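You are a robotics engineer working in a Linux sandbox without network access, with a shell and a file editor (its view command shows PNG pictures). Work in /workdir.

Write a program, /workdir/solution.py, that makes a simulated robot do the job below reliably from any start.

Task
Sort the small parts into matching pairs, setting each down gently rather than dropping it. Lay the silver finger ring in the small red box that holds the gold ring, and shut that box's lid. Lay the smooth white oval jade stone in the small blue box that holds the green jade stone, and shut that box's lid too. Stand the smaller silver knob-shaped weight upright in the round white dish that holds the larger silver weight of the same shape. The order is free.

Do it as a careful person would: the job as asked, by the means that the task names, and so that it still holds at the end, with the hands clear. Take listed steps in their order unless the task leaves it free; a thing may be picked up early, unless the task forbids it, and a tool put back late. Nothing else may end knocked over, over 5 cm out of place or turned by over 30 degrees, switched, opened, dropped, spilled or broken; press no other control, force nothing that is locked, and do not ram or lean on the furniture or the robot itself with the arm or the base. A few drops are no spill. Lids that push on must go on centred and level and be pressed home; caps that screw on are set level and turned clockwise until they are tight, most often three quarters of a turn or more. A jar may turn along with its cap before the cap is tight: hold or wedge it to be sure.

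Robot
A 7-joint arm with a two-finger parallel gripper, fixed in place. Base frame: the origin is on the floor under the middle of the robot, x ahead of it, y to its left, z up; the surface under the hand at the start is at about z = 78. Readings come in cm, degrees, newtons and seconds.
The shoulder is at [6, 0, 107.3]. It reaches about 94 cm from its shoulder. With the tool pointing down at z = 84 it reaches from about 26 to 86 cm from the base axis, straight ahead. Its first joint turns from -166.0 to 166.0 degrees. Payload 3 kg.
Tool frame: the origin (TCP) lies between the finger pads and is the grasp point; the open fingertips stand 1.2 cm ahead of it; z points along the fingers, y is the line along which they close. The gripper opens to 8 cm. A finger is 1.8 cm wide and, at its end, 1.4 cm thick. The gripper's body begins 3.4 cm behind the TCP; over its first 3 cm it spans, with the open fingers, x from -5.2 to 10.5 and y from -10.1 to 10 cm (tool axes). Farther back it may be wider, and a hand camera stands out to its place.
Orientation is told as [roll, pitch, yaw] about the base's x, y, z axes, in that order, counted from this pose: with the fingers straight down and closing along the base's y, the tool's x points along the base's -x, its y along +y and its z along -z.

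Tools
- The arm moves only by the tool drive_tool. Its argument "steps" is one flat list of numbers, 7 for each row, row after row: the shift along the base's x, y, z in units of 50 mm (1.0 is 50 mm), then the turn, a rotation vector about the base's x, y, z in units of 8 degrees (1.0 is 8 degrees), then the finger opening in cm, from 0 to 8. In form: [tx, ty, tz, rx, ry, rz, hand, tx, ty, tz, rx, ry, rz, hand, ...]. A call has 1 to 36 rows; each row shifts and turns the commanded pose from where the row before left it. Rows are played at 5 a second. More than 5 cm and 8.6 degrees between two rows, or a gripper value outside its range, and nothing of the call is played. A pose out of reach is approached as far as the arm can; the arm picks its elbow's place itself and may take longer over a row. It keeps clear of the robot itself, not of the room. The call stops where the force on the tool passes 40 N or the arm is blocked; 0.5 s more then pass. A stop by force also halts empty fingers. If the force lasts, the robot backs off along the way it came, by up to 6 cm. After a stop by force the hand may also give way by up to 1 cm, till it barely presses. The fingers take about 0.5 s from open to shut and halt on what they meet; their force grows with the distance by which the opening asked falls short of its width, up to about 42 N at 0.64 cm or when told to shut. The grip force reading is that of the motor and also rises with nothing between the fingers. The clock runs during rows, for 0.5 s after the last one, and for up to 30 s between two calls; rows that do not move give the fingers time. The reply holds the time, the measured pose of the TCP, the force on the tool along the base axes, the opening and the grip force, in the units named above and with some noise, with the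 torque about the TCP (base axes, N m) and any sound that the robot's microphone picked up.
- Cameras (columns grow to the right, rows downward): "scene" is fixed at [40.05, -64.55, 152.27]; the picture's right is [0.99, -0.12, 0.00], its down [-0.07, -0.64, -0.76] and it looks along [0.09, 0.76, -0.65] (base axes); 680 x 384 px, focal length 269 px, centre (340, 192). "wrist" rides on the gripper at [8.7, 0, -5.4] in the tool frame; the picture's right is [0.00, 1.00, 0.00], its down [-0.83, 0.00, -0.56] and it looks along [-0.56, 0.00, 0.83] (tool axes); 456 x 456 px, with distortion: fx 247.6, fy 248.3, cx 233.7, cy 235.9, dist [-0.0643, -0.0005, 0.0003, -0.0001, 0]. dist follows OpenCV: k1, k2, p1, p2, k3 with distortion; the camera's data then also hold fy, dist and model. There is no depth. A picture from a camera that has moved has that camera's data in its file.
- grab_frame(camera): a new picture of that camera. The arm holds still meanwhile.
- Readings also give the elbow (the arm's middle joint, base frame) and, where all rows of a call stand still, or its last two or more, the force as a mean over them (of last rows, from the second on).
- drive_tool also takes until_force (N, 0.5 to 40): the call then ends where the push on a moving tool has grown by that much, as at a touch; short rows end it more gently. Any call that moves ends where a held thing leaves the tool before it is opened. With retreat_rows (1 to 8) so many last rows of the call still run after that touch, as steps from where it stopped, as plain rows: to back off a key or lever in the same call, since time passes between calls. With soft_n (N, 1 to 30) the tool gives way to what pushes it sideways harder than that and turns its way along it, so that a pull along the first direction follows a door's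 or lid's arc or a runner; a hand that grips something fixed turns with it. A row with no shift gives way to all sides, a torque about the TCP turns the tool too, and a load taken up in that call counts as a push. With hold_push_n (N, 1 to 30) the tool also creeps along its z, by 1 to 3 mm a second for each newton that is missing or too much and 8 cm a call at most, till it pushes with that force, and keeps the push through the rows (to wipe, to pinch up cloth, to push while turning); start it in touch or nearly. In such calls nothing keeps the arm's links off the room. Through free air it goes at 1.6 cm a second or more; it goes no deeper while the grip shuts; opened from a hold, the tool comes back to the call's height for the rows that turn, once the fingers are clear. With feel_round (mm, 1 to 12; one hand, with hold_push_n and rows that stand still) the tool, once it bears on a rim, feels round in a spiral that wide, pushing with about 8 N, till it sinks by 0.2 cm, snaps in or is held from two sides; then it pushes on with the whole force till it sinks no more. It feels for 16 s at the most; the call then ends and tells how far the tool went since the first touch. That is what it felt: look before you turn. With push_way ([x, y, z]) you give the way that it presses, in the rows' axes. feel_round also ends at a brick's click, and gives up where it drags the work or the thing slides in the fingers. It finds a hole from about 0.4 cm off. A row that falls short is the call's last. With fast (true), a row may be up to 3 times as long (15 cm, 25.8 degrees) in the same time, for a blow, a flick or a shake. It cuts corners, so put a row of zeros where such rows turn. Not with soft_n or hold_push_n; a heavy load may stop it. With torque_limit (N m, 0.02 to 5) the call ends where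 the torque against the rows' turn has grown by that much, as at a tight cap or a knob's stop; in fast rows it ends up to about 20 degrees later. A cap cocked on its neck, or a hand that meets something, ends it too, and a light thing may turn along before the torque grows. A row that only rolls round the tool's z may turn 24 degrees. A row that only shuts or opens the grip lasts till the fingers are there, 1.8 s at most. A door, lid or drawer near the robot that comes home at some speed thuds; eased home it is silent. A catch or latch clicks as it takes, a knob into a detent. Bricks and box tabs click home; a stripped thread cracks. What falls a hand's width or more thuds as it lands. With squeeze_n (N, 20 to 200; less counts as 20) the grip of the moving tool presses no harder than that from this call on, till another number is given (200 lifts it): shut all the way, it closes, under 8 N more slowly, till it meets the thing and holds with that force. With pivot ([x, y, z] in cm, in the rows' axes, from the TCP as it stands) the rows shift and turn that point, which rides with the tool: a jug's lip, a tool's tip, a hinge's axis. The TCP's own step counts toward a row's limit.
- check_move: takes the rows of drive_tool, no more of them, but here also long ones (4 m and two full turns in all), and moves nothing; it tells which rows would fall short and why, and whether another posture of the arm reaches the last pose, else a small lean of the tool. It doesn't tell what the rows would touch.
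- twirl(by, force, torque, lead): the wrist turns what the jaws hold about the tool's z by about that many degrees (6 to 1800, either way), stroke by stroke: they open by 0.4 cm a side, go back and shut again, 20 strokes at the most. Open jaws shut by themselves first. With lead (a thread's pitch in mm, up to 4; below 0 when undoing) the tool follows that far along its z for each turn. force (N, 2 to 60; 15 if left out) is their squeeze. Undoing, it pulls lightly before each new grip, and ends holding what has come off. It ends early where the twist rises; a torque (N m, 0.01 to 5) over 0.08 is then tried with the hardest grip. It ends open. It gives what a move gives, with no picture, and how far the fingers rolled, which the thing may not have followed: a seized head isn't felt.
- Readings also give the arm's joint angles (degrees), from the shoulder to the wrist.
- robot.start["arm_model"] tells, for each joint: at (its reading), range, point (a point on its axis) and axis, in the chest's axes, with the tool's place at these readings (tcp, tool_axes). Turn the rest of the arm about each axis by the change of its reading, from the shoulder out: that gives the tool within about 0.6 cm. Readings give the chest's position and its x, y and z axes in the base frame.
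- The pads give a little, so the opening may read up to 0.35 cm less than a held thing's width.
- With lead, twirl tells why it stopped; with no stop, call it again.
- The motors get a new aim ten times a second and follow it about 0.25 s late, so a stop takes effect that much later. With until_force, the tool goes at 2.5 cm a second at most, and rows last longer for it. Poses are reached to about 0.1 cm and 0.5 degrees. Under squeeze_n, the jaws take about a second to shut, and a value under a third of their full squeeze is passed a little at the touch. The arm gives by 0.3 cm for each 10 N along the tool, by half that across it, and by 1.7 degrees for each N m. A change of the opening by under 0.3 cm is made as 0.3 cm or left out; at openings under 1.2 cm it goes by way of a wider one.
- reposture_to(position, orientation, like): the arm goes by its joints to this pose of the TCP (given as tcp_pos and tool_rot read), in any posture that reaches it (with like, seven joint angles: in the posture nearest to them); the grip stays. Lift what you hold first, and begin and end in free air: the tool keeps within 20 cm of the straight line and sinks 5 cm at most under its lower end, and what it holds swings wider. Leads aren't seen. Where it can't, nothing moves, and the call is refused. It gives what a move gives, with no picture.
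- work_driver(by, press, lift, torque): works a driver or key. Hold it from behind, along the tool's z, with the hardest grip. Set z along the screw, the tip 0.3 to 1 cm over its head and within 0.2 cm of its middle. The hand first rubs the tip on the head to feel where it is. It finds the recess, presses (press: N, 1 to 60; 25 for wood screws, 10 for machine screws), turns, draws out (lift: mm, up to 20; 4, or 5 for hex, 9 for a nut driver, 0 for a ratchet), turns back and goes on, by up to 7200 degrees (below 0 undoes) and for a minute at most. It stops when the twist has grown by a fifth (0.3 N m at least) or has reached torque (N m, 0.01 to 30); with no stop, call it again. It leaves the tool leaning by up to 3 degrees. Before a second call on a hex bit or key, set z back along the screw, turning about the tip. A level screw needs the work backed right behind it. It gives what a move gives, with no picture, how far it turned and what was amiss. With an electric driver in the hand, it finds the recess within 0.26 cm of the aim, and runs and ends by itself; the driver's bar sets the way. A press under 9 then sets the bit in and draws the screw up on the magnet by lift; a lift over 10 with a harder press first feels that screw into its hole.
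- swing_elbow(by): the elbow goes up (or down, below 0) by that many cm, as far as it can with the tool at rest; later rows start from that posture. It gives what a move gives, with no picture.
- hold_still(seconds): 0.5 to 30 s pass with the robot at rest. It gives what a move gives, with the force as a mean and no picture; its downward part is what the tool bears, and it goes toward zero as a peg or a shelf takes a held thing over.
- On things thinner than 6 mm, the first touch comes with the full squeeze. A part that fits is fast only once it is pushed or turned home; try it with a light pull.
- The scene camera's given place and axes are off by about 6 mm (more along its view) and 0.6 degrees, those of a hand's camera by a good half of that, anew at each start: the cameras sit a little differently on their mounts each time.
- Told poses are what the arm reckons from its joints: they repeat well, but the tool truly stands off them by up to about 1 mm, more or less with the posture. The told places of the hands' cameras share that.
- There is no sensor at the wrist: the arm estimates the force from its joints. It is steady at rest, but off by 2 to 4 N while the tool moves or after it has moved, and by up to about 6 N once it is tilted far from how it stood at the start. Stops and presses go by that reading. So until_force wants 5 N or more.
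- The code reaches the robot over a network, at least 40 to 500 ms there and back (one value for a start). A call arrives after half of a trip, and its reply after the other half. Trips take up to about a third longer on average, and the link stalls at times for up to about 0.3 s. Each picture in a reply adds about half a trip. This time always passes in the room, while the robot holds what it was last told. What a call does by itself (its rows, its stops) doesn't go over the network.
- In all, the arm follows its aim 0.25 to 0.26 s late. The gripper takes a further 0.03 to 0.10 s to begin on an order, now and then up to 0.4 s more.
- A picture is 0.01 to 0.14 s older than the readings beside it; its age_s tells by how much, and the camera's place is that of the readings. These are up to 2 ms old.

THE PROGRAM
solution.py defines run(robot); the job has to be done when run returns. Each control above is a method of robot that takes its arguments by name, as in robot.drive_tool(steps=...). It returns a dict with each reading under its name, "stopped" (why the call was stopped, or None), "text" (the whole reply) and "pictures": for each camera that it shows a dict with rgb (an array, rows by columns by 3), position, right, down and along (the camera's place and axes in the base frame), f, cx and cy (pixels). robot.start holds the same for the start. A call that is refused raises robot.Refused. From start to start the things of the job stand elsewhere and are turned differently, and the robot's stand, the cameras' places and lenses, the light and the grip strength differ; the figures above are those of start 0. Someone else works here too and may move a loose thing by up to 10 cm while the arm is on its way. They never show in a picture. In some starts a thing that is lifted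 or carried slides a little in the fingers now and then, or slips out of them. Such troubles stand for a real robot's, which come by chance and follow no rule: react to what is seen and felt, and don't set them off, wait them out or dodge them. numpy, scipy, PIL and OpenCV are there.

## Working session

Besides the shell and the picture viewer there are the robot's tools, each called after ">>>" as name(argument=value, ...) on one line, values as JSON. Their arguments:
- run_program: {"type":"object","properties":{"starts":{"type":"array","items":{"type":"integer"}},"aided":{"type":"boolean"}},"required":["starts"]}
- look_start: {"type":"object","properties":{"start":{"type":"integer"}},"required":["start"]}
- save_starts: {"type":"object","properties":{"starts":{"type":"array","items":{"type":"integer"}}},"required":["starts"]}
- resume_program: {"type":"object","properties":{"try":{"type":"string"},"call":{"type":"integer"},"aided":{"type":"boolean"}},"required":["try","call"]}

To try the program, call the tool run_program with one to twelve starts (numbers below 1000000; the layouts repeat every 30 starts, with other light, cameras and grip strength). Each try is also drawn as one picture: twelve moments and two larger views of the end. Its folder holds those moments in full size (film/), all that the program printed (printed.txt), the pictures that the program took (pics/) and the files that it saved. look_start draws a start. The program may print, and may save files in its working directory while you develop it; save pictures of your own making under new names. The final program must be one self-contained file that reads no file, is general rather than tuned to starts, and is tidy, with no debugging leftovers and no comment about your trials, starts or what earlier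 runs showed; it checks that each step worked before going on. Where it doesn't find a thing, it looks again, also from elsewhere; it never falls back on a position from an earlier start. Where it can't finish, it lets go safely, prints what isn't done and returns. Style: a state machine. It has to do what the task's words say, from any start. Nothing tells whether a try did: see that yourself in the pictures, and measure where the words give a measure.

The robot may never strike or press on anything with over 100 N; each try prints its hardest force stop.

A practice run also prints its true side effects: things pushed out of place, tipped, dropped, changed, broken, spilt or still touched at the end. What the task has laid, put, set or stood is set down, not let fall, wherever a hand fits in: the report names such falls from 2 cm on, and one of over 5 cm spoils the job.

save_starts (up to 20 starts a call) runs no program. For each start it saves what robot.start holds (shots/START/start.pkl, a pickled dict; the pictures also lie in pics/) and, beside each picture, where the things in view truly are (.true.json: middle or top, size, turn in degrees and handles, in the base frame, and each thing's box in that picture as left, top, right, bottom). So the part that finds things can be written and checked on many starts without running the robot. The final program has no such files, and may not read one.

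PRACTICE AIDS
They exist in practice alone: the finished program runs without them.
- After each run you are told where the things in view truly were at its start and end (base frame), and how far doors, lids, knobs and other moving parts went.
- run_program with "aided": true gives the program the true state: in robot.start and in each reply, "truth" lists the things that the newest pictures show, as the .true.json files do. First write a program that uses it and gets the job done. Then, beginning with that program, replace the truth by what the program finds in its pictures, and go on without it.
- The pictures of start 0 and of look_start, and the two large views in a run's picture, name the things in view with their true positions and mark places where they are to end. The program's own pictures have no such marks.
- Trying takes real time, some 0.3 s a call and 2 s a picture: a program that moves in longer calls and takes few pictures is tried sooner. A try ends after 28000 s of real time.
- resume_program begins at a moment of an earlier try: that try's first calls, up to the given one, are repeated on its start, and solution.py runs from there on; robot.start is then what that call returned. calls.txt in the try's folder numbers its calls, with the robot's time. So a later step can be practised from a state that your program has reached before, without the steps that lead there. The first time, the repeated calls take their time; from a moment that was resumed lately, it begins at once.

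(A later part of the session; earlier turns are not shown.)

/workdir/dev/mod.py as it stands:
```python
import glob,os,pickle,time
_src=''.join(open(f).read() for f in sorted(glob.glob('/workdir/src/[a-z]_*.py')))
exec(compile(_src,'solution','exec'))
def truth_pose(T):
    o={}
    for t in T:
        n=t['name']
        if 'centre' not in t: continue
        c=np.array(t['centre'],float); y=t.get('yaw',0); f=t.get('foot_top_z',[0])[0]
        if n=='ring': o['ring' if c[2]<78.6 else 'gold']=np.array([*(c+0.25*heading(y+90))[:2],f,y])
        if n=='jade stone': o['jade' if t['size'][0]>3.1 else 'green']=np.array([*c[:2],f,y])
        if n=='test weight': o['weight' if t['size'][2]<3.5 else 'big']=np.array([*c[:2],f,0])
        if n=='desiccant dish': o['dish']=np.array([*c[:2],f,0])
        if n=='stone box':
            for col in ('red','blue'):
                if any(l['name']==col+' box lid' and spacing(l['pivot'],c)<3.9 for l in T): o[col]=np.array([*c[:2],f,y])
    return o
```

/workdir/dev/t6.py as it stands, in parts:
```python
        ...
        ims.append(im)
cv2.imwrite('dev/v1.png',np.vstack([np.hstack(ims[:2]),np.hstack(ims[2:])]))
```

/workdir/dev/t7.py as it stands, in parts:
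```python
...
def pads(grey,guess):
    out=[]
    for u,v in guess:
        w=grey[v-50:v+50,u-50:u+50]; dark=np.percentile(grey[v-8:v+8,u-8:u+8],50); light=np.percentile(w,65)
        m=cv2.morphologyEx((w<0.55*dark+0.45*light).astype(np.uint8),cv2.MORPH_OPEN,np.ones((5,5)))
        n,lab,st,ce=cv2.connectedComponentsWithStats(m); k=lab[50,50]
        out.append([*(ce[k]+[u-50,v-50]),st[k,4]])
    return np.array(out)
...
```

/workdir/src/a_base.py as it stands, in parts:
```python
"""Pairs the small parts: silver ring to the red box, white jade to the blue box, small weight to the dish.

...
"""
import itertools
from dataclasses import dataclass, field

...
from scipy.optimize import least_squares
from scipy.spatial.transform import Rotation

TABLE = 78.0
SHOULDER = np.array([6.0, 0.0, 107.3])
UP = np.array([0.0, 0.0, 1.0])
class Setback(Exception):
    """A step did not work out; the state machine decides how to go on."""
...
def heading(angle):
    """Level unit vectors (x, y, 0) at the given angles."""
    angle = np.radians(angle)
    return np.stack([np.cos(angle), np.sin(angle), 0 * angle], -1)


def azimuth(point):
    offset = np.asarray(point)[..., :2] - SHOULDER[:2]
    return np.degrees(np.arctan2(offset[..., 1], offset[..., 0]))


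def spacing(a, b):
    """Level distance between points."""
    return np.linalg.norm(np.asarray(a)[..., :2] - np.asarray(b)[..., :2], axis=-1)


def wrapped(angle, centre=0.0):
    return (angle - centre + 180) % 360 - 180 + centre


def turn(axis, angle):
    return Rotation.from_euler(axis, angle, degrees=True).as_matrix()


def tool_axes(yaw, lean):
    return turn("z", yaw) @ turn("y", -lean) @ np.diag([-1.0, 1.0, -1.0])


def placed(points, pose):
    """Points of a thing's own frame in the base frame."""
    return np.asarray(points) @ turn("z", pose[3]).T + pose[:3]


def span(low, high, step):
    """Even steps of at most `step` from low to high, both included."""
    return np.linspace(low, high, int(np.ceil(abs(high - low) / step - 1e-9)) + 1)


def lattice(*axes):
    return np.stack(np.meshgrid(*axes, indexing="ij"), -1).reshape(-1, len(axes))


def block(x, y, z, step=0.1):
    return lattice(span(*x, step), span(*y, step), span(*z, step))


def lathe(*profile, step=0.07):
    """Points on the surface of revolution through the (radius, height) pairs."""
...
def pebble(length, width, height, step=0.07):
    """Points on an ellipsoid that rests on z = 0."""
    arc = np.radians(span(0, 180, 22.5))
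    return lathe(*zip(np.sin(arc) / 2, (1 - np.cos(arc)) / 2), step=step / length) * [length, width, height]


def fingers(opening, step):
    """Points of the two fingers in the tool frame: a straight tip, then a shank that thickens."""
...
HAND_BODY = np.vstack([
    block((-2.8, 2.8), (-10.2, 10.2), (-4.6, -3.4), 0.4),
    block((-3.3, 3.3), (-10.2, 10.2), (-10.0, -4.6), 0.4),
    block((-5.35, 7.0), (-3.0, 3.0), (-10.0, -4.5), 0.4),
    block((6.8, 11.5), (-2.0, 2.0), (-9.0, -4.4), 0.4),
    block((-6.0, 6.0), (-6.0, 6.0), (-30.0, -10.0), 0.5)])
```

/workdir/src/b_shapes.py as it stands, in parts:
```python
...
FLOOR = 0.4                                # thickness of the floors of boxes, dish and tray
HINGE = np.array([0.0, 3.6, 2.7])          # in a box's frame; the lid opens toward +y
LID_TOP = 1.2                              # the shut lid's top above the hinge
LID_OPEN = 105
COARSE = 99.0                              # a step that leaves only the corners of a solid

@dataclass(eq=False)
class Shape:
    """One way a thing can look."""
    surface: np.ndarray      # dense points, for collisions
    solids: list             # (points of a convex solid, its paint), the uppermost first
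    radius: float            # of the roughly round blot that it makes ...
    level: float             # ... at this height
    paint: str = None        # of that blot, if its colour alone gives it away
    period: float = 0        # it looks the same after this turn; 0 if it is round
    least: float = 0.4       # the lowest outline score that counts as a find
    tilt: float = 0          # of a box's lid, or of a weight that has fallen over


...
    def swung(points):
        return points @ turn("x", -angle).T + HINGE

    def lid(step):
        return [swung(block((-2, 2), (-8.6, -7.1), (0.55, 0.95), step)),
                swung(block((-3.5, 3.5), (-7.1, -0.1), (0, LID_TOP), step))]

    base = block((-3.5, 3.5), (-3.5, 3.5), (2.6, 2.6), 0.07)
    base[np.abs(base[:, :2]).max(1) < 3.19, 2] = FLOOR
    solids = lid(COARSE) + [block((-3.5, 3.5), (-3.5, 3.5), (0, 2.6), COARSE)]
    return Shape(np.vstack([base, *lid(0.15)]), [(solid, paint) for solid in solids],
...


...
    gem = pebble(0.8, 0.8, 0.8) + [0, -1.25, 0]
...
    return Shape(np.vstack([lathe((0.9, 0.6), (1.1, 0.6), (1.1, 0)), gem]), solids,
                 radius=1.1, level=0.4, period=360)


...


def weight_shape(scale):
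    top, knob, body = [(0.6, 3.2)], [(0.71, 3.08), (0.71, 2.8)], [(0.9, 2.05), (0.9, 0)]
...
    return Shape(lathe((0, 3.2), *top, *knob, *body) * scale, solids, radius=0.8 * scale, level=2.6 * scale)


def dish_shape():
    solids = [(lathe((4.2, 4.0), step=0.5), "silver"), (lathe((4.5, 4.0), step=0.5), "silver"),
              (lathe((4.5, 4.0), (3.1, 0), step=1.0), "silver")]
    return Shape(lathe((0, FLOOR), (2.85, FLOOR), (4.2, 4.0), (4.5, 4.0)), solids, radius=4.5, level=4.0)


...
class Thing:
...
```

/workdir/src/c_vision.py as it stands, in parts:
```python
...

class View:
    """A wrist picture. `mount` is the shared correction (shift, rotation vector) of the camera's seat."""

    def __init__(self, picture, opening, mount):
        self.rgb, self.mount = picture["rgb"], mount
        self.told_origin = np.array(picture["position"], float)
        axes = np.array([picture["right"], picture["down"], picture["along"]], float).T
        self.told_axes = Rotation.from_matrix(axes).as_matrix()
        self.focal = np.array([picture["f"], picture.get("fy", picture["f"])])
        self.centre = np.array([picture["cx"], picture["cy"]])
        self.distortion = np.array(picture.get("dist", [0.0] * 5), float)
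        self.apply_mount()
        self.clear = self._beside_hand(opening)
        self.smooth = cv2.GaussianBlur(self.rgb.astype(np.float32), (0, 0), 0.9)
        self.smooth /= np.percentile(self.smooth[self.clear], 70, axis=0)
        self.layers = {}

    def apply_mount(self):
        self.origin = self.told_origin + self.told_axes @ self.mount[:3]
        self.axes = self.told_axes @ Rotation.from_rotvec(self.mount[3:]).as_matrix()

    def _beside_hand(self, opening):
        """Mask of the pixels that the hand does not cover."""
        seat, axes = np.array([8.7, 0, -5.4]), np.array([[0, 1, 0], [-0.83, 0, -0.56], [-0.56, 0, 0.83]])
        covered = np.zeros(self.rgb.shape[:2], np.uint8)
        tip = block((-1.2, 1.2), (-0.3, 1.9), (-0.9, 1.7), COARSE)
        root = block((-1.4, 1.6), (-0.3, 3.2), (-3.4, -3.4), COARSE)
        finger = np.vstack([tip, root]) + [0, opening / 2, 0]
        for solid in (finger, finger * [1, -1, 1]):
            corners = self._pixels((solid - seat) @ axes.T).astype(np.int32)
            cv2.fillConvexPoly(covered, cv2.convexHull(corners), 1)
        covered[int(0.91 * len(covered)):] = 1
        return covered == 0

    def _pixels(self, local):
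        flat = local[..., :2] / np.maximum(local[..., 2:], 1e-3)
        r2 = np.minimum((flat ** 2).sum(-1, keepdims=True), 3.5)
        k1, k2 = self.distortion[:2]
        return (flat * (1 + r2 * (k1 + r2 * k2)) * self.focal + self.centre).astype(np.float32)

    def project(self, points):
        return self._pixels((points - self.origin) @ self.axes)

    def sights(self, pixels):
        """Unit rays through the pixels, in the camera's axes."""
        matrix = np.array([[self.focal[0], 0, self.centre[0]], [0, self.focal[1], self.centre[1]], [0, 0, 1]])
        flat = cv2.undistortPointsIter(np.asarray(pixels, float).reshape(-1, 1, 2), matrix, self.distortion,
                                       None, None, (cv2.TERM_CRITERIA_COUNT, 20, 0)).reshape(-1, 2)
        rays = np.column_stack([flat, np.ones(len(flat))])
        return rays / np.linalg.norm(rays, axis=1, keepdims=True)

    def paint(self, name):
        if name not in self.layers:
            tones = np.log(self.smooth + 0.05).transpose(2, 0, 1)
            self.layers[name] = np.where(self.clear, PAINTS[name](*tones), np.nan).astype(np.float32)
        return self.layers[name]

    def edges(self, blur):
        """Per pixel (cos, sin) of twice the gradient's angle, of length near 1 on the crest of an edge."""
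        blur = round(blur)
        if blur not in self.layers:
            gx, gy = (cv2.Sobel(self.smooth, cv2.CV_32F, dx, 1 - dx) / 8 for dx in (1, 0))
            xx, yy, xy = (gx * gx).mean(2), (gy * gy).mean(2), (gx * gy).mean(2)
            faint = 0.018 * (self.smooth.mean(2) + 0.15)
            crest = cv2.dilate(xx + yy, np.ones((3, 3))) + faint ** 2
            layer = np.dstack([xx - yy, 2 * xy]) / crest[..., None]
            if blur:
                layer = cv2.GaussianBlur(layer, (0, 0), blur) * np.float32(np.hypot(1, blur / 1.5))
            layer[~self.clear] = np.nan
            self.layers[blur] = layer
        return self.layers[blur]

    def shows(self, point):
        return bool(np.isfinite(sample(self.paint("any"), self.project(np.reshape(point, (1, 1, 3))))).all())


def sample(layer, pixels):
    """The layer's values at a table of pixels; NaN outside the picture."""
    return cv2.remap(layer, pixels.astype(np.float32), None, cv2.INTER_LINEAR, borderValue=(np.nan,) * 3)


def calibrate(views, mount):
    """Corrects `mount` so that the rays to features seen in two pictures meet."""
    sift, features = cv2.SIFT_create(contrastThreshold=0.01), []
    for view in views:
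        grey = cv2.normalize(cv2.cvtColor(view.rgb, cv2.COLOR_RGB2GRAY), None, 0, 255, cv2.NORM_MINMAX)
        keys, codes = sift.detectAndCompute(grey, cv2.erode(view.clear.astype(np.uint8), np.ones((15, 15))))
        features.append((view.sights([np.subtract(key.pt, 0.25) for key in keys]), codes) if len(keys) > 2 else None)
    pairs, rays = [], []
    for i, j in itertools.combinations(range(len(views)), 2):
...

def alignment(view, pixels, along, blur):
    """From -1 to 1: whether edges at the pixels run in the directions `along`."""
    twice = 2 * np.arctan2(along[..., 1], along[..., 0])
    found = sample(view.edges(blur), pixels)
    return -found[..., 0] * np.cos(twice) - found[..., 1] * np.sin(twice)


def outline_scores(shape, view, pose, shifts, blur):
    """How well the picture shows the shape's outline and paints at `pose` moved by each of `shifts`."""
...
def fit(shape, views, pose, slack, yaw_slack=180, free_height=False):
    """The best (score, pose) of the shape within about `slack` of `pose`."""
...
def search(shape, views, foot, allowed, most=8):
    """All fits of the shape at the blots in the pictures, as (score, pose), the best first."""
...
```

```bash
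cd /workdir && cat > dev/t8.py <<'E'
import sys; sys.path.insert(0,'dev')
from mod import *
np.set_printoptions(precision=3,suppress=True,linewidth=200)
exec(open('dev/t7.py').read().split('A=[]')[0].split('linewidth=200)')[1])
SH={'red':box_shape('red',105),'blue':box_shape('blue',105),'dish':dish_shape(),'ring':ring_shape('silver','blue'),'weight':weight_shape(1),'jade':jade_shape((3.2,1.9,1.1),'white'),'green':jade_shape((3,2.2,1),'green'),'gold':ring_shape('gold','green'),'big':weight_shape(1.24)}
D=[]
for s in (1,14,17):
    log,T=pickle.load(open(f'runs/009_start{s}/log.pkl','rb')); tp=truth_pose(T)
    m=np.zeros(6); V=[View(p,r['gripper_width'],m) for n,p,r in log]; calibrate(V,m)
    obs=[]
    for v in V:
        for k,sh in SH.items():
            mid=tp[k][:3]+sh.level*UP
            if v.shows(mid) and np.linalg.norm(mid-v.origin)<30:
                sc,p=fit(sh,[v],tp[k],0.6,0)
                if sc>0.3: obs.append((v,mid,v.project(p[:3]+sh.level*UP),k,sc))
    pd=pads(np.mean([p['rgb'].mean(2) for n,p,r in log if n in('front','top')],axis=0),[(113,338),(352,338)])[:,:2]
    D.append((s,m,V,obs,pd))
SEAT=np.array([8.66,0,-5.41]); AX=np.array([[0,1,0],[-.827,0,-.5622],[-.5622,0,.827]])
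def res(x,parts=False):
    out=[]
    for i,(s,m,V,obs,pd) in enumerate(D):
        m[:]=x[6*i:6*i+6]
        for v in V: v.apply_mount()
        out.append(np.array([v.project(mid).astype(float)-uv for v,mid,uv,k,sc in obs]))
        P=np.array([x[18:21]*[1,-1,1],x[18:21]]); loc=((P-SEAT)@AX.T-m[:3])@Rotation.from_rotvec(m[3:]).as_matrix()
        out.append(3*(V[0]._pixels(loc)-pd))
    return out if parts else np.vstack(out).ravel()
x0=np.r_[np.concatenate([d[1] for d in D]),0,4.45,0.3]
def jac(x): return np.array([(res(x+h*e)-res(x-h*e))/2/h for e,h in zip(np.eye(21),[.02,.02,.02,.001,.001,.001]*3+[.02]*3)]).T
x=least_squares(res,x0,jac,loss='soft_l1',f_scale=0.7).x
print('pad',x[18:]); R=res(x,True)
for i,(s,m,V,obs,pd) in enumerate(D):
    print(s,m[:3],np.degrees(m[3:]),'rms',R[2*i].std(0),len(obs),'pad res',R[2*i+1].ravel()/3); np.save(f'dev/mount009_{s}.npy',m)
    for k in SH:
        r=np.array([[*e,o[4]] for e,o in zip(R[2*i],obs) if o[3]==k]); print('   ',k,len(r),r.mean(0).round(2),r.std(0).round(2)) if len(r) else 0
E
python dev/t8.py
```

```text
pad [-0.86   4.963  0.801]
1 [0.1   0.226 0.501] [-0.15   0.269  0.034] rms [1.053 1.281] 27 pad res [-0.26  -0.216 -0.171  0.086]
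    red 1 [0.02 3.82 0.32] [0. 0. 0.]
    dish 4 [0.37 0.86 0.46] [0.91 0.07 0.07]
    ring 6 [0.16 0.16 0.41] [1.32 0.96 0.06]
    weight 8 [-0.55 -0.71  0.38] [0.73 0.51 0.05]
    jade 2 [1.48 1.29 0.6 ] [0.21 0.   0.02]
    green 2 [0.56 1.62 0.36] [0.57 0.83 0.01]
    big 4 [ 1.02 -0.82  0.38] [0.26 0.9  0.04]
14 [ 0.009  0.051 -0.088] [0.299 0.303 0.2  ] rms [1.029 1.272] 29 pad res [-0.142  0.006 -0.071 -0.016]
    red 3 [0.02 0.7  0.36] [0.27 0.96 0.06]
    blue 1 [1.19 0.18 0.31] [0. 0. 0.]
    dish 6 [-0.27  0.7   0.47] [1.12 0.5  0.05]
    ring 4 [-0.15  0.63  0.39] [0.85 1.53 0.02]
    weight 4 [-0.02 -1.37  0.41] [0.26 0.47 0.04]
    jade 3 [1.14 0.79 0.57] [0.37 1.64 0.05]
    green 3 [1.12 0.3  0.33] [1.88 0.7  0.03]
    big 5 [ 0.28 -1.02  0.36] [0.3  0.66 0.02]
17 [0.394 0.024 0.131] [ 0.04  -0.325  0.568] rms [0.713 0.993] 26 pad res [0.112 0.03  0.01  0.062]
    red 3 [-0.58 -0.2   0.39] [0.46 0.52 0.03]
    dish 5 [-0.47  0.9   0.45] [0.87 0.51 0.05]
    weight 8 [ 0.01 -0.85  0.39] [0.57 0.64 0.04]
    jade 2 [0.41 1.7  0.59] [0.39 0.32 0.01]
    green 3 [0.13 0.67 0.38] [0.87 0.08 0.02]
    big 5 [ 0.14 -0.67  0.34] [0.5  0.41 0.01]
```

```bash
cd /workdir && cat > dev/t9.py <<'E'
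import sys; sys.path.insert(0,'dev')
from mod import *
SH={'red':box_shape('red',105),'blue':box_shape('blue',105),'dish':dish_shape(),'ring':ring_shape('silver','blue'),'weight':weight_shape(1),'jade':jade_shape((3.2,1.9,1.1),'white'),'green':jade_shape((3,2.2,1),'green'),'gold':ring_shape('gold','green'),'big':weight_shape(1.24)}
def overlay(v,shapes,c,w,N=400):
    uv=v.project(np.asarray(c,float)); h=max(np.linalg.norm(v.project(c+w*e)-uv) for e in np.eye(3)); S=N/2/h
    M=np.array([[S,0,N/2-S*uv[0]],[0,S,N/2-S*uv[1]]]); im=cv2.warpAffine(v.rgb[:,:,::-1],M,(N,N),flags=cv2.INTER_CUBIC)
    im=np.uint8(255*np.clip(im/max(np.percentile(im,99),1),0,1)**0.7)
    for sh,p in shapes:
        for so,_ in sh.solids:
            hull=cv2.convexHull(v.project(placed(so,p)))[:,0]*S+M[:,2]
            cv2.polylines(im,[np.int32(hull*16)],True,(0,255,255),1,cv2.LINE_AA,4)
    return im
if __name__=='__main__':
  ims=[]
  for s,L in ((1,(('box',0,'blue',8),('box',1,'red',8),('box_low',0,'green',4),('box_low',1,'gold',3),('ring_low',0,'ring',2),('weight_low',0,'weight',2.7),('dish_low',0,'dish',6),('jade_low',0,'jade',2.5))),(17,(('front',4,'blue',8),('dish_low',0,'big',3.3),('dish_low',0,'weight',2.7),('top',1,'dish',6)))):
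    log,T=pickle.load(open(f'runs/009_start{s}/log.pkl','rb')); tp=truth_pose(T); m=np.load(f'dev/mount009_{s}.npy')
    for nm,i,k,w in L:
        v=[View(p,8,m) for n,p,r in log if n==nm][i]; c=tp[k][:3]+SH[k].level*UP*0.7
        if k in('red','blue'): c=placed([[0,3,4]],tp[k])[0]
        im=overlay(v,[(SH[k],tp[k])],c,w); sc,p=fit(SH[k],[v],tp[k],0.6,15); cv2.putText(im,f'{sc:.2f} {(p-tp[k]).round(2)}',(5,390),0,0.5,(0,255,0)); ims.append(im)
  cv2.imwrite('dev/v1.png',np.vstack([np.hstack(ims[i:i+4]) for i in (0,4,8)]))
E
python dev/t9.py
```

```text
(no output)
```

View /workdir/dev/v1.png

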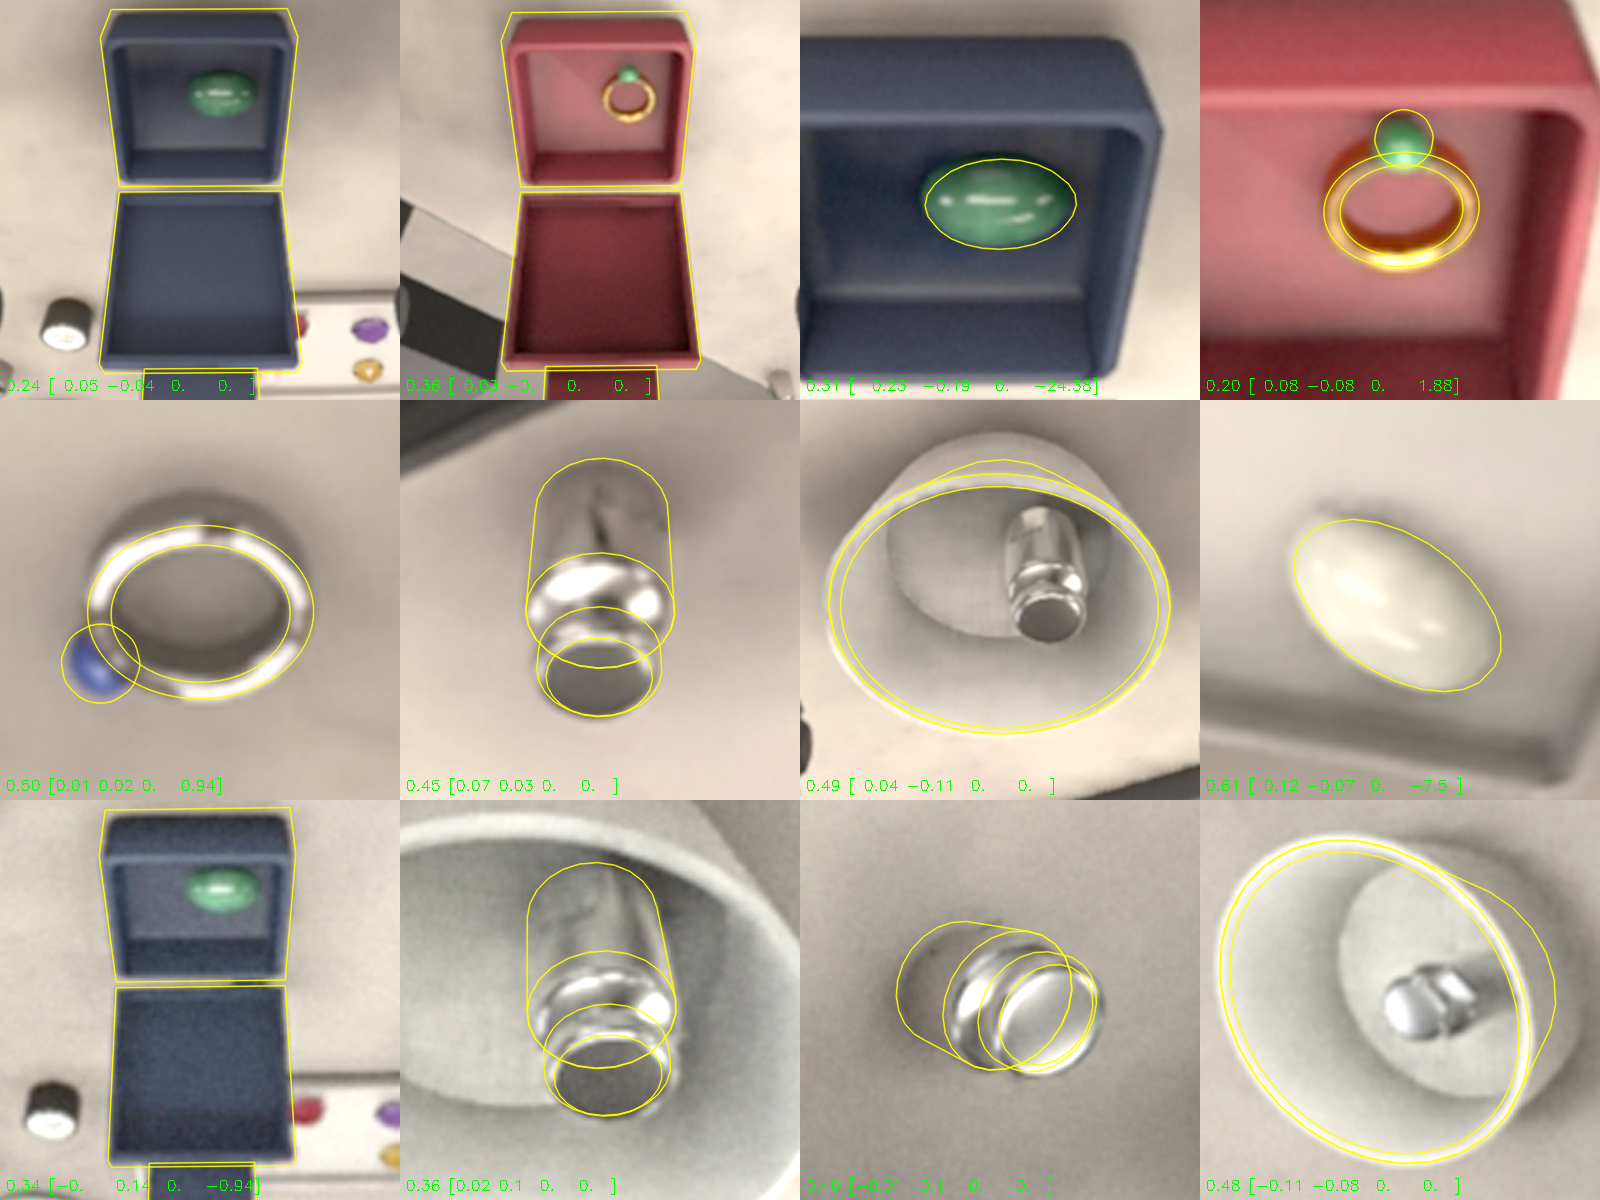

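```bash
cd /workdir && cat > dev/t10.py <<'E'
import sys; sys.path.insert(0,'dev')
from mod import *
from scipy.optimize import minimize
np.set_printoptions(precision=2,suppress=True,linewidth=200)
D=[]
for s in (1,14,17):
    log,T=pickle.load(open(f'runs/009_start{s}/log.pkl','rb')); m=np.load(f'dev/mount009_{s}.npy')
    D.append((truth_pose(T),[View(p,8,m) for n,p,r in log]))
def disc(*pr): return np.vstack([r*heading(np.arange(0,360,10))+z*UP for r,z in pr])
def box(x):
    sw=lambda p:p@turn('x',-105).T+HINGE
    return [sw(block((-x[0],x[0]),(-x[1],-7.1),(x[2],x[3]),99)),sw(block((-x[4],x[4]),(-x[5],-x[6]),(x[7],x[8]),99)),np.vstack([block((-x[9],x[9]),(-x[9],x[9]),(0.1,0.1),99),block((-x[10],x[10]),(-x[10],x[10]),(x[11],x[11]),99)])]
M={'box':(('red','blue'),box,[2,8.6,.55,.95,3.5,7.1,.1,0,1.2,3.4,3.45,2.6],2.0),
 'dish':(('dish',),lambda x:[disc((x[0],x[2])),disc((x[1],x[2])),disc((x[1],x[2]),(x[3],0))],[4.2,4.55,4,3.8],4),
 'floor':(('dish',),lambda x:[disc((x[0],0.4))],[3.5],0.4),
 'weight':(('weight',),lambda x:[disc((x[0],x[1])),disc((x[2],x[3]),(x[2],x[4])),disc((x[5],x[6])),disc((x[5],x[6]),(x[5],0))],[.6,3.2,.75,3.1,2.8,.9,2.2],2.6),
 'big':(('big',),lambda x:[1.24*a for a in [disc((x[0],x[1])),disc((x[2],x[3]),(x[2],x[4])),disc((x[5],x[6]))]],[.6,3.2,.75,3.1,2.8,.9,2.2],3.2),
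 'ring':(('ring','gold'),lambda x:[disc((x[0],x[2])),disc((x[1],x[2])),pebble(x[3],x[3],x[3],.2)+[0,-x[4],x[5]-x[3]/2]],[.85,1.11,.52,.75,1.25,.4],.4),
 'jade':(('jade',),lambda x:[pebble(*x[:3],step=.4)+x[3]*UP],[3.2,1.9,1.1,0],.5),
 'green':(('green',),lambda x:[pebble(*x[:3],step=.4)+x[3]*UP],[3,2.2,1,0],.5)}
sh3=lattice([-.06,0,.06],[-.06,0,.06],[0])
for name,(keys,f,x0,level) in M.items():
    O=[(v,tp[k]) for tp,V in D for k in keys for v in V if v.shows(tp[k][:3]+level*UP) and np.linalg.norm(tp[k][:3]-v.origin)<(28 if name in('box','dish') else 23)]
    def sc(x):
        S=Shape(None,[(a,'any') for a in f(x)],1,level)
        return np.mean([outline_scores(S,v,p,sh3,1.0*np.linalg.norm(p[:3]-v.origin)/248).max() for v,p in O])
    x=np.array(x0,float); s0=best=sc(x)
    for st in (.1,.05,.05,.025):
        for i in range(len(x)):
            for d in (st,-st):
                while True:
                    y=x.copy(); y[i]+=d; s=sc(y)
                    if s>best+1e-4: x,best=y,s
                    else: break
    print(name,len(O),round(s0,2),round(best,2),x)
E
python dev/t10.py
```

```text
box 20 0.48 0.51 [1.95 8.65 0.6  0.92 3.48 7.07 0.1  0.03 0.9  3.4  3.48 2.48]
dish 7 0.54 0.6 [4.3  4.6  4.15 3.92]
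floor 6 0.26 0.42 [3.7]
weight 10 0.36 0.38 [0.55 3.3  0.75 3.1  2.95 0.88 2.2 ]
big 6 0.34 0.42 [0.6  3.2  0.65 3.2  3.2  0.85 2.3 ]
ring 16 0.35 0.37 [0.88 1.11 0.52 0.72 1.15 0.45]
jade 6 0.53 0.7 [2.92 1.57 1.15 0.05]
green 9 0.49 0.61 [2.6  1.8  0.92 0.1 ]
```

```bash
cd /workdir && python - <<'E'
s=open('src/b_shapes.py').read()
a=s.index('def box_shape'); b=s.index('@dataclass(eq=False)\nclass Thing')
s=s[:a]+'''def box_shape(paint, angle):
    def lid(step):
        parts = block((-2, 2), (-8.6, -7.1), (0.55, 0.95), step), block((-3.5, 3.5), (-7.1, -0.1), (0, 1.1), step)
        return [part @ turn("x", -angle).T + HINGE for part in parts]

    base = block((-3.5, 3.5), (-3.5, 3.5), (2.6, 2.6), 0.07)
    base[np.linalg.norm(np.maximum(np.abs(base[:, :2]) - 2.7, 0), axis=1) < 0.49, 2] = FLOOR
    solids = lid(COARSE) + [block((-3.44, 3.44), (-3.44, 3.44), (0.1, 2.55), COARSE)]
    return Shape(np.vstack([base, *lid(0.1)]), [(solid, paint) for solid in solids],
                 radius=3.9, level=2.0, paint=paint, period=360, tilt=angle)


def ring_shape(band_paint, gem_paint):
    gem = pebble(0.75, 0.75, 0.8) + [0, -1.22, 0]
    solids = [(lathe((0.88, 0.52)), band_paint), (lathe((1.11, 0.52)), band_paint), (gem, gem_paint)]
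    return Shape(np.vstack([lathe((0.9, 0.6), (1.1, 0.6), (1.1, 0)), gem]), solids,
                 radius=1.1, level=0.4, period=360)


def jade_shape(size, paint):
    return Shape(pebble(*size), [(pebble(*size, step=0.4), paint)],
                 radius=(size[0] + size[1]) / 4, level=size[2] / 2, period=180)


def weight_shape(scale):
    top, knob, body = [(0.58, 3.22)], [(0.73, 3.12), (0.73, 2.9)], [(0.89, 2.2), (0.89, 0)]
    solids = [(lathe(*part, step=COARSE) * scale, "silver") for part in (top, knob, body[:1], body)]
    return Shape(lathe((0, 3.2), *top, *knob, *body) * scale, solids, radius=0.8 * scale, level=2.6 * scale)


def dish_shape():
    inner, outer, foot = (4.3, 4.1), (4.6, 4.1), (3.9, 0)
    solids = [(lathe(*part, step=COARSE), "silver") for part in ([inner], [outer], [outer, foot])]
    return Shape(lathe((0, FLOOR), (3.55, FLOOR), inner, outer), solids, radius=4.5, level=4.1)


'''+s[b:]
open('src/b_shapes.py','w').write(s)
s=open('src/c_vision.py').read()
s=s.replace('''            faint = 0.018 * (self.smooth.mean(2) + 0.15)
            crest = cv2.dilate(xx + yy, np.ones((3, 3))) + faint ** 2
            layer = np.dstack([xx - yy, 2 * xy]) / crest[..., None]
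''','''            slope = np.sqrt(xx + yy) + 1e-6
            crest = cv2.dilate(slope, np.ones((3, 3))) * cv2.dilate(slope, np.ones((WIN, WIN)))
            faint = FAINT * (self.smooth.mean(2) + 0.15)
            layer = np.dstack([xx - yy, 2 * xy]) / (slope * np.sqrt(crest + faint ** 2))[..., None]
''').replace("np.hypot(1, blur / 1.5)","np.hypot(1, blur / 2)")
s=s.replace("class View:",'''WIN, FAINT = 13, 0.02
CAMERA_SEAT = np.array([8.66, 0.0, -5.41])
CAMERA_AXES = np.array([[0, 1, 0], [-0.827, 0, -0.562], [-0.562, 0, 0.827]]).T
OPEN_PADS = np.array([[0.12, -4.45, 0.16], [0.12, 4.45, 0.16]])   # middles of the pads with the jaws wide open


class View:''')
s=s.replace('''        seat, axes = np.array([8.7, 0, -5.4]), np.array([[0, 1, 0], [-0.83, 0, -0.56], [-0.56, 0, 0.83]])
''','').replace("self._pixels((solid - seat) @ axes.T).astype","self.project_hand(solid, self.mount).astype")
s=s.replace('''    def sights(''','''    def project_hand(self, points, mount):
        """Pixels of points given in the tool frame."""
        return self._pixels(((points - CAMERA_SEAT) @ CAMERA_AXES - mount[:3])
                            @ Rotation.from_rotvec(mount[3:]).as_matrix())

    def sights(''').replace("self.focal + self.centre).astype(np.float32)","self.focal + self.centre)").replace("@ self.axes)\n","@ self.axes).astype(np.float32)\n")
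a=s.index('def calibrate'); b=s.index('def alignment')
s=s[:a]+'''def pad_pixels(views):
    """Middles of the two black finger pads, which stay sharp in the mean of many pictures."""
    grey, middles = np.mean([view.smooth.mean(2) for view in views], axis=0), []
    for u, v in views[0].project_hand(OPEN_PADS, np.zeros(6)).astype(int):
        patch = grey[v - 50:v + 50, u - 50:u + 50]
        dark = patch < 0.55 * np.percentile(patch, 10) + 0.45 * np.percentile(patch, 65)
        dark = cv2.morphologyEx(dark.astype(np.uint8), cv2.MORPH_OPEN, np.ones((5, 5)))
        _, labels, _, centroids = cv2.connectedComponentsWithStats(dark)
        middles.append(centroids[np.bincount(labels[40:60, 40:60].ravel(), minlength=2)[1:].argmax() + 1] + [u - 50, v - 50])
    return np.array(middles)


def feature_pairs(views):
    """For features seen in two pictures: the pictures' indices (n, 2) and the rays to them (n, 2, 3)."""
    sift, features, pairs, rays = cv2.SIFT_create(contrastThreshold=0.015), {}, [], []
    for index, view in enumerate(views):
        grey = np.clip(170 * view.smooth.mean(2), 0, 255).astype(np.uint8)
        keys, codes = sift.detectAndCompute(grey, cv2.erode(view.clear.astype(np.uint8), np.ones((15, 15))))
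        if len(keys) > 2:
            features[index] = view.sights([np.subtract(key.pt, 0.25) for key in keys]), codes
    for i, j in itertools.combinations(features, 2):
        if 3 < np.linalg.norm(views[i].origin - views[j].origin) < 45:
            for best, second in cv2.BFMatcher().knnMatch(features[i][1], features[j][1], k=2):
                if best.distance < 0.75 * second.distance:
                    pairs.append((i, j))
                    rays.append((features[i][0][best.queryIdx], features[j][0][best.trainIdx]))
    return np.reshape(pairs, (-1, 2)).astype(int), np.reshape(rays, (-1, 2, 3))


def calibrate(views, mount):
    """Corrects `mount` so that the pads show where they are and the rays to each feature meet."""
    pads, (pairs, rays) = pad_pixels(views), feature_pairs(views)
    axes = np.array([view.told_axes for view in views])[pairs]
    origins = np.array([view.told_origin for view in views])[pairs]
    doubt = np.array([0.3, 0.3, 0.4, 0.006, 0.006, 0.006])

    def residuals(guess, scale):
        world = np.einsum("nkij,nkj->nki", axes, rays @ Rotation.from_rotvec(guess[3:]).as_matrix().T)
        ends = origins + axes @ guess[:3]
        normals = np.cross((ends[:, 1] - ends[:, 0])[:, None], world)
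        miss = views[0].focal[0] * (normals[:, 0] * world[:, 1]).sum(1) / np.linalg.norm(normals, axis=(1, 2))
        return np.concatenate([0.3 * miss / np.hypot(1, miss / scale), guess / doubt,
                               4 * (views[0].project_hand(OPEN_PADS, guess) - pads).ravel()])

    for scale in (3.0, 1.0):
        mount[:] = least_squares(residuals, mount, x_scale=doubt, args=(scale,)).x
    for view in views:
        view.apply_mount()


'''+s[b:]
s=s.replace("        blur = round(blur)\n","        blur = round(blur)\n")
open('src/c_vision.py','w').write(s)
E
cat > dev/t11.py <<'E'
import sys; sys.path.insert(0,'dev')
import mod
from mod import *
np.set_printoptions(precision=2,suppress=True,linewidth=200)
SH={'red':box_shape('red',105),'blue':box_shape('blue',105),'dish':dish_shape(),'ring':ring_shape('silver','blue'),'weight':weight_shape(1),'jade':jade_shape((3.2,1.9,1.1),'white'),'green':jade_shape((3,2.2,1),'green'),'gold':ring_shape('gold','green'),'big':weight_shape(1.24)}
D=[]
for s in (1,14,17):
    log,T=pickle.load(open(f'runs/009_start{s}/log.pkl','rb')); m=np.zeros(6)
    V=[View(p,8,m) for n,p,r in log]; calibrate([v for v,l in zip(V,log) if l[0] in('front','top','wide')],m); [v.apply_mount() for v in V]
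    t=np.load(f'dev/mount009_{s}.npy'); print(m[:3],np.degrees(m[3:]),'truth-based',t[:3],np.degrees(t[3:]))
    D.append((truth_pose(T),V))
for mod.WIN,mod.FAINT in ((3,.02),(13,.02),(25,.02),(13,.04)):
    print('WIN',mod.WIN,mod.FAINT)
    for tp,V in D:
        for v in V: v.layers={}
    for k,sh in SH.items():
        R=[]
        for tp,V in D:
            for v in V:
                if v.shows(tp[k][:3]+sh.level*UP) and np.linalg.norm(tp[k][:3]-v.origin)<23:
                    sc,p=fit(sh,[v],tp[k]+[.3,-.2,0,5*(sh.period>0)],0.8,15); e=p-tp[k]; w=(tp[k][:2]-v.origin[:2]); w/=np.linalg.norm(w)
                    R.append([sc,e[:2]@w,e[0]*w[1]-e[1]*w[0],e[3]])
        R=np.array(R); print(f'  {k:6s}',len(R),'med',np.median(R,0),'mad',1.5*np.median(abs(R-np.median(R,0)),0))
E
python dev/t11.py
```

```text
[0.12 0.21 0.45] [-0.11  0.09  0.12] truth-based [0.1  0.23 0.5 ] [-0.15  0.27  0.03]
[ 0.03  0.03 -0.08] [0.17 0.13 0.16] truth-based [ 0.01  0.05 -0.09] [0.3 0.3 0.2]
[0.29 0.02 0.12] [-0.02 -0.05  0.41] truth-based [0.39 0.02 0.13] [ 0.04 -0.32  0.57]
WIN 3 0.02
  red    6 med [ 0.47  0.03 -0.03 -0.16] mad [0.06 0.11 0.11 0.7 ]
  blue   9 med [ 0.3   0.03  0.06 -0.62] mad [0.03 0.13 0.06 1.41]
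  dish   6 med [ 0.74 -0.02  0.08  0.  ] mad [0.04 0.03 0.08 0.  ]
  ring   10 med [ 0.51 -0.08  0.04  3.59] mad [ 0.07  0.18  0.16 14.06]
  weight 10 med [0.48 0.09 0.04 0.  ] mad [0.08 0.11 0.05 0.  ]
  jade   6 med [ 0.69 -0.14  0.11 -7.66] mad [0.01 0.03 0.09 3.52]
  green  9 med [ 0.33 -0.1   0.07 -1.56] mad [ 0.03  0.09  0.04 14.06]
  gold   6 med [0.23 0.16 0.07 0.78] mad [0.02 0.03 0.21 8.44]
  big    6 med [0.49 0.08 0.06 0.  ] mad [0.02 0.04 0.07 0.  ]
WIN 13 0.02
  red    6 med [ 0.43  0.03 -0.04 -0.16] mad [0.06 0.07 0.12 0.7 ]
  blue   9 med [ 0.28  0.06  0.07 -0.62] mad [0.04 0.03 0.03 0.  ]
  dish   6 med [ 0.65 -0.02  0.08  0.  ] mad [0.02 0.03 0.07 0.  ]
  ring   10 med [ 0.43 -0.03  0.04  2.19] mad [0.1  0.07 0.06 5.62]
  weight 10 med [0.42 0.09 0.01 0.  ] mad [0.07 0.12 0.07 0.  ]
  jade   6 med [ 0.61 -0.14  0.12 -7.19] mad [0.02 0.02 0.07 1.41]
  green  9 med [ 0.24 -0.1   0.07  0.31] mad [ 0.02  0.09  0.11 19.69]
  gold   6 med [0.19 0.16 0.01 3.59] mad [0.02 0.05 0.14 4.22]
  big    6 med [0.4  0.07 0.08 0.  ] mad [0.01 0.03 0.06 0.  ]
WIN 25 0.02
  red    6 med [ 0.41  0.03 -0.04 -0.16] mad [0.05 0.09 0.12 0.7 ]
  blue   9 med [ 0.28  0.05  0.07 -0.62] mad [0.03 0.04 0.03 0.  ]
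  dish   6 med [ 0.62 -0.02  0.08  0.  ] mad [0.01 0.03 0.07 0.  ]
  ring   10 med [ 0.38 -0.03  0.04  2.19] mad [0.12 0.08 0.07 5.62]
  weight 10 med [0.36 0.1  0.04 0.  ] mad [0.06 0.07 0.09 0.  ]
  jade   6 med [ 0.58 -0.14  0.13 -7.66] mad [0.02 0.02 0.08 2.81]
  green  9 med [ 0.18 -0.1   0.01  0.31] mad [ 0.02  0.09  0.1  22.5 ]
  gold   6 med [0.17 0.21 0.02 3.59] mad [0.02 0.09 0.11 3.52]
  big    6 med [0.37 0.07 0.08 0.  ] mad [0.02 0.03 0.05 0.  ]
WIN 13 0.04
  red    6 med [ 0.42  0.03 -0.01  0.31] mad [0.04 0.04 0.07 0.7 ]
  blue   9 med [ 0.28  0.06  0.07 -0.62] mad [0.04 0.03 0.03 0.  ]
  dish   6 med [ 0.59 -0.02  0.08  0.  ] mad [0.04 0.04 0.06 0.  ]
  ring   10 med [ 0.41 -0.03  0.04  2.19] mad [0.1  0.07 0.06 5.62]
  weight 10 med [0.41 0.08 0.02 0.  ] mad [0.07 0.11 0.07 0.  ]
  jade   6 med [ 0.58 -0.14  0.13 -7.19] mad [0.02 0.03 0.05 1.41]
  green  9 med [ 0.23 -0.1   0.08  0.31] mad [ 0.02  0.1   0.08 18.28]
  gold   6 med [0.19 0.16 0.01 3.59] mad [0.02 0.05 0.14 4.22]
  big    6 med [0.4  0.07 0.08 0.  ] mad [0.01 0.03 0.06 0.  ]
```

```bash
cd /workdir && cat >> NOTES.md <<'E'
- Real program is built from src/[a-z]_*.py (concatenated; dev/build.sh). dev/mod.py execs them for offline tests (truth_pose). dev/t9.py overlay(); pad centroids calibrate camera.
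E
cat > src/d_arm.py <<'E'
# ---------------------------------------------------------------- the arm

SQUEEZE = 20


def wrist_reach(poses):
    """Distance from the shoulder to the wrist's centre at the tool poses."""
    poses = np.atleast_2d(poses)
    lean = np.radians(poses[:, 4:])
    along = heading(poses[:, 3]) * np.sin(lean) - UP * np.cos(lean)
    back = SHOULDER - (poses[:, :3] - 20.7 * along)
    axial = (back * along).sum(1)
    return np.hypot(axial, np.linalg.norm(back - axial[:, None] * along, axis=1) - 8.8)


def strain(poses):
    """Cost of the arm's posture at the tool poses; infinite where it cannot take them."""
    poses = np.atleast_2d(poses)
    reach, twist = wrist_reach(poses), np.abs(poses[:, 3] - azimuth(poses) - 48)
    possible = (reach < 71.4) & (twist < 182) & (spacing(poses, SHOULDER) > 25)
    return np.where(possible, 1.5 * np.maximum(reach - 70.4, 0) + 0.06 * np.maximum(twist - 150, 0), np.inf)


def tool_pose(position, yaw, lean=0.0):
    """A tool pose with the yaw counted the way the wrist can turn to it."""
    return np.array([*position[:3], wrapped(yaw, azimuth(position) + 48), lean])


def raised(pose, height):
    return np.array([*pose[:2], height, *pose[3:]])


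def between(a, b, shift, angle):
    """The poses after a on the way to b, at most `shift` and `angle` apart."""
    count = max(1, np.linalg.norm((b - a)[:3]) / shift, np.linalg.norm((b - a)[3:]) / angle)
    return np.linspace(a, b, int(np.ceil(count)) + 1)[1:]


class Arm:
    def __init__(self, robot):
        self.robot, self.reading = robot, robot.start
        self.mount = np.zeros(6)
        self.opening = 8.0          # as last commanded
        self.load = None            # points of the held part in the tool frame
        self.clicks = 0
        self._adopt_reading()

    def _adopt_reading(self):
        """Takes the measured pose as the one that the next rows start from."""
        position = self.reading["tcp_pos"]
        self.axes = turn("xyz", self.reading["tool_rot"]) @ tool_axes(0, 0)
        yaw = np.degrees(np.arctan2(-self.axes[0, 1], self.axes[1, 1]))
        yaw = wrapped(yaw, azimuth(position) - self.reading["joint angles"][6])
        self.pose = np.array([*position, yaw, np.degrees(np.arcsin(self.axes[:, 2] @ heading(yaw)))])

    @property
    def width(self):
        return self.reading["gripper_width"]

    def _call(self, control, **arguments):
        try:
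            self.reading = control(**arguments)
        except self.robot.Refused as refusal:
            raise Setback(f"the robot refused: {refusal}") from refusal
        self.clicks += "click" in self.reading["text"]

    def _play(self, poses, **options):
        """Drives through the poses; False if the robot stopped before the last."""
        for first in range(0, len(poses), 36):
            rows, position, axes = [], self.pose[:3], self.axes
            for pose in poses[first:first + 36]:
                spin = Rotation.from_matrix(tool_axes(*pose[3:]) @ axes.T).as_rotvec(degrees=True)
                rows += [*(pose[:3] - position) / 5, *spin / 8, self.opening]
                position, axes = pose[:3], tool_axes(*pose[3:])
            self._call(self.robot.drive_tool, steps=[float(value) for value in rows], squeeze_n=SQUEEZE, **options)
            if self.reading["stopped"] or np.linalg.norm(position - self.reading["tcp_pos"]) > 0.5:
                self._adopt_reading()
                return False
            self.pose, self.axes = pose, axes
        return True

    def _through(self, goals, pace):
        ends = [self.pose, *goals]
        return np.vstack([between(a, b, pace, 7.0) for a, b in zip(ends, ends[1:])])

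    def move(self, *goals, pace=3.0):
        """Moves through the goals, `pace` cm a row."""
        if not self._play(self._through(goals, pace)):
            raise Setback(self.reading["stopped"] or "the arm fell short of its goal")

    def feel(self, *goals, force=6, pace=0.3):
        """Moves through the goals until the tool meets something; True if it did."""
        return not self._play(self._through(goals, pace), until_force=force)

    def rise(self, height):
        """Goes straight up, after a touch too."""
        if self.pose[2] < height - 2:
            self._play(self._through([raised(self.pose, self.pose[2] + 2)], 0.7))
            if np.linalg.norm(self.pose[:3] - self.reading["tcp_pos"]) > 0.2:
                self._adopt_reading()
        if self.pose[2] < height:
            self.move(raised(self.pose, height), pace=2.0)

    def grip(self, opening):
        if opening != self.opening:
            self.opening = float(np.clip(opening, 0, 8))
            self._play([self.pose] * 2)

    def lift_elbow(self):
        """Undoes the sideways drift of the elbow, which would shorten the reach."""
        if abs(self.reading["joint angles"][2]) > 22 and abs(self.pose[3] - azimuth(self.pose) - 48) < 145:
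            self._call(self.robot.swing_elbow, by=15)

    def look(self):
        picture = self.robot.grab_frame(camera="wrist")["pictures"]["wrist"]
        return View(picture, self.width, self.mount, self.load)


E
cat > src/e_scene.py <<'E'
# ---------------------------------------------------------------- the scene

def bench_edge(views):
    """The bench's front edge as a pose: its point nearest to the shoulder, x along it and y into the bench."""
    distances, along = np.arange(15, 65, 0.5), np.arange(-45, 46, 3.0)
    line = lattice(along, distances, [0]).reshape(len(along), -1, 3)
    foot, best = np.array([*SHOULDER[:2], TABLE]), (-np.inf, None)
    shades = [np.where(view.clear, np.log(view.smooth.mean(2) + 0.05), np.nan) for view in views]
    for yaw in np.arange(-180, 180):
        points = placed(line, [*foot, yaw])
        shade = np.vstack([sample(layer, view.project(points)) for view, layer in zip(views, shades)])
        rises = np.nansum(np.tanh(shade[:, 2:] - shade[:, :-2]), axis=0)
        if rises.max() > best[0]:
            best = rises.max(), np.array([*foot + distances[rises.argmax() + 1] * heading(yaw + 90), yaw])
    return best[1]


def stereo_points(views):
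    """Points in space from a row of equally turned pictures, each checked against both its neighbours."""
    matcher = cv2.StereoSGBM_create(0, 192, 5, P1=200, P2=1600, disp12MaxDiff=1, uniquenessRatio=10,
                                    speckleWindowSize=60, speckleRange=2, mode=cv2.STEREO_SGBM_MODE_HH)
    focal, (rows, columns) = views[0].focal[0], views[0].clear.shape
    right = views[-1].origin - views[0].origin
    right *= np.sign(right @ views[0].axes[:, 0]) / np.linalg.norm(right)
    down = np.cross(views[0].axes[:, 2], right)
    v, u = np.indices((rows, columns))[..., None]
    rays = ((u - columns / 2) * right + (v - rows / 2) * down) / focal + np.cross(right, down)
    pixels = [view.project(view.origin + rays) for view in views]
    greys = [np.clip(200 * np.sqrt(np.nan_to_num(sample(view.smooth, uv)).mean(2)), 0, 255).astype(np.uint8)
             for view, uv in zip(views, pixels)]

    def nearness(i, j):
        base = (views[j].origin - views[i].origin) @ right
        flip = 1 if base > 0 else -1
        pair = [np.pad(greys[k][:, ::flip], ((0, 0), (192, 0))) for k in (i, j)]
        return matcher.compute(*pair)[:, 192:][:, ::flip] / 16 / abs(base)

    points = [np.empty((0, 3))]
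    for i in range(1, len(views) - 1):
        a, b = nearness(i, i - 1), nearness(i, i + 1)
        textured = cv2.blur(np.abs(cv2.Sobel(greys[i], cv2.CV_32F, 1, 0)), (3, 3)) > 20
        good = (a > 2) & (np.abs(a - b) < 0.2) & textured & np.isfinite(sample(views[i].paint("any"), pixels[i]))
        points.append(views[i].origin + rays[good] * (2 * focal / (a + b)[good])[:, None])
    return np.vstack(points)


def black_points(views, edge):
    """Points over the bench that are black from everywhere: bodies too dark for stereo."""
    points = placed(lattice(np.arange(-80, 81), np.arange(0, 40), np.arange(4, 23)), edge).reshape(161, -1, 3)
    black = np.array([sample(view.paint("black"), view.project(points)) for view in views])
    return points[((black > 0.5).sum(0) >= 3) & ~(black < 0.5).any(0)]


def clutter_points(view, part):
    """Whatever shows edges on the ground close around the part, taken to be as high as a rim or a stone."""
    ticks = np.arange(-6, 6, 0.1)
    ground = (lattice(ticks, ticks, [0]) + part.pose[:3]).reshape(len(ticks), -1, 3)
    pixels = view.project(ground)
    plan = cv2.GaussianBlur(np.log(sample(view.smooth, pixels) + 0.1), (0, 0), 1.0)
    slope = np.sqrt(sum((step ** 2).mean(2) for step in np.gradient(plan, 0.1, axis=(0, 1))))
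    own = np.zeros(view.clear.shape, np.float32)
    cv2.fillConvexPoly(own, cv2.convexHull(view.project(part.points()).astype(np.int32)), 1)
    own = cv2.dilate(np.nan_to_num(sample(own, pixels)), disk(5))
    seen = cv2.erode(np.isfinite(sample(view.paint("any"), pixels)).astype(np.uint8), disk(3))
    return ground[(slope > 0.3) & (own == 0) & (seen > 0)] + 0.9 * UP


def disk(radius):
    size = 2 * round(radius) + 1
    return cv2.getStructuringElement(cv2.MORPH_ELLIPSE, (size, size))


@dataclass(eq=False)
class Pairing:
    """One part of the job: `part` goes into `holder`, beside its `mate`."""
    part: Thing
    holder: Thing
    mate: Thing
    has_lid: bool = True
    inside: bool = False
    shut: bool = False
    setbacks: int = 0

    @property
    def done(self):
        return self.inside and (self.shut or not self.has_lid)


class Scene:
    """What is known of the bench."""

    def __init__(self):
        def box(name, paint):
            return Thing(name, [box_shape(paint, angle) for angle in (LID_OPEN, 0, 80, 55, 25)])

        self.pairings = [
            Pairing(Thing("white jade", [jade_shape((3.2, 1.9, 1.1), "white")], TABLE + FLOOR),
                    box("blue box", "blue"), Thing("green jade", [jade_shape((3.0, 2.2, 1.0), "green")])),
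            Pairing(Thing("silver ring", [ring_shape("silver", "blue")]),
                    box("red box", "red"), Thing("gold ring", [ring_shape("gold", "green")])),
            Pairing(Thing("small weight", [weight_shape(1.0)]),
                    Thing("white dish", [dish_shape()]), Thing("large weight", [weight_shape(1.24)]), has_lid=False)]
        self.holders = [pairing.holder for pairing in self.pairings]
        self.parts = [pairing.part for pairing in self.pairings]
        self.things = self.holders + self.parts + [pairing.mate for pairing in self.pairings]
        self.edge = None
        self.fixtures = np.empty((0, 3))

    def on_bench(self, points):
        """Points in the frame of the bench's edge."""
        return (np.asarray(points)[..., :3] - self.edge[:3]) @ turn("z", self.edge[3])

    def points(self):
        return np.vstack([self.fixtures] + [thing.points() for thing in self.things if thing.pose is not None])

    def note_fixtures(self, views):
        """Keeps everything tall that is not one of the holders."""
        points = np.vstack([stereo_points(views), black_points(views, self.edge)])
        keep = (points[:, 2] > TABLE + 2) & (self.on_bench(points)[:, 1] > 0) & (spacing(points, SHOULDER) < 110)
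        for holder in self.holders:
            if holder.pose is not None:
                keep &= cKDTree(holder.points()).query(points, distance_upper_bound=3)[0] > 2.5
        self.fixtures = points[keep]
        self.fixtures[self.fixtures[:, 2] > TABLE + 17, 2] = TABLE + 50     # their tops were out of sight

    def _may_lie(self, thing, spots):
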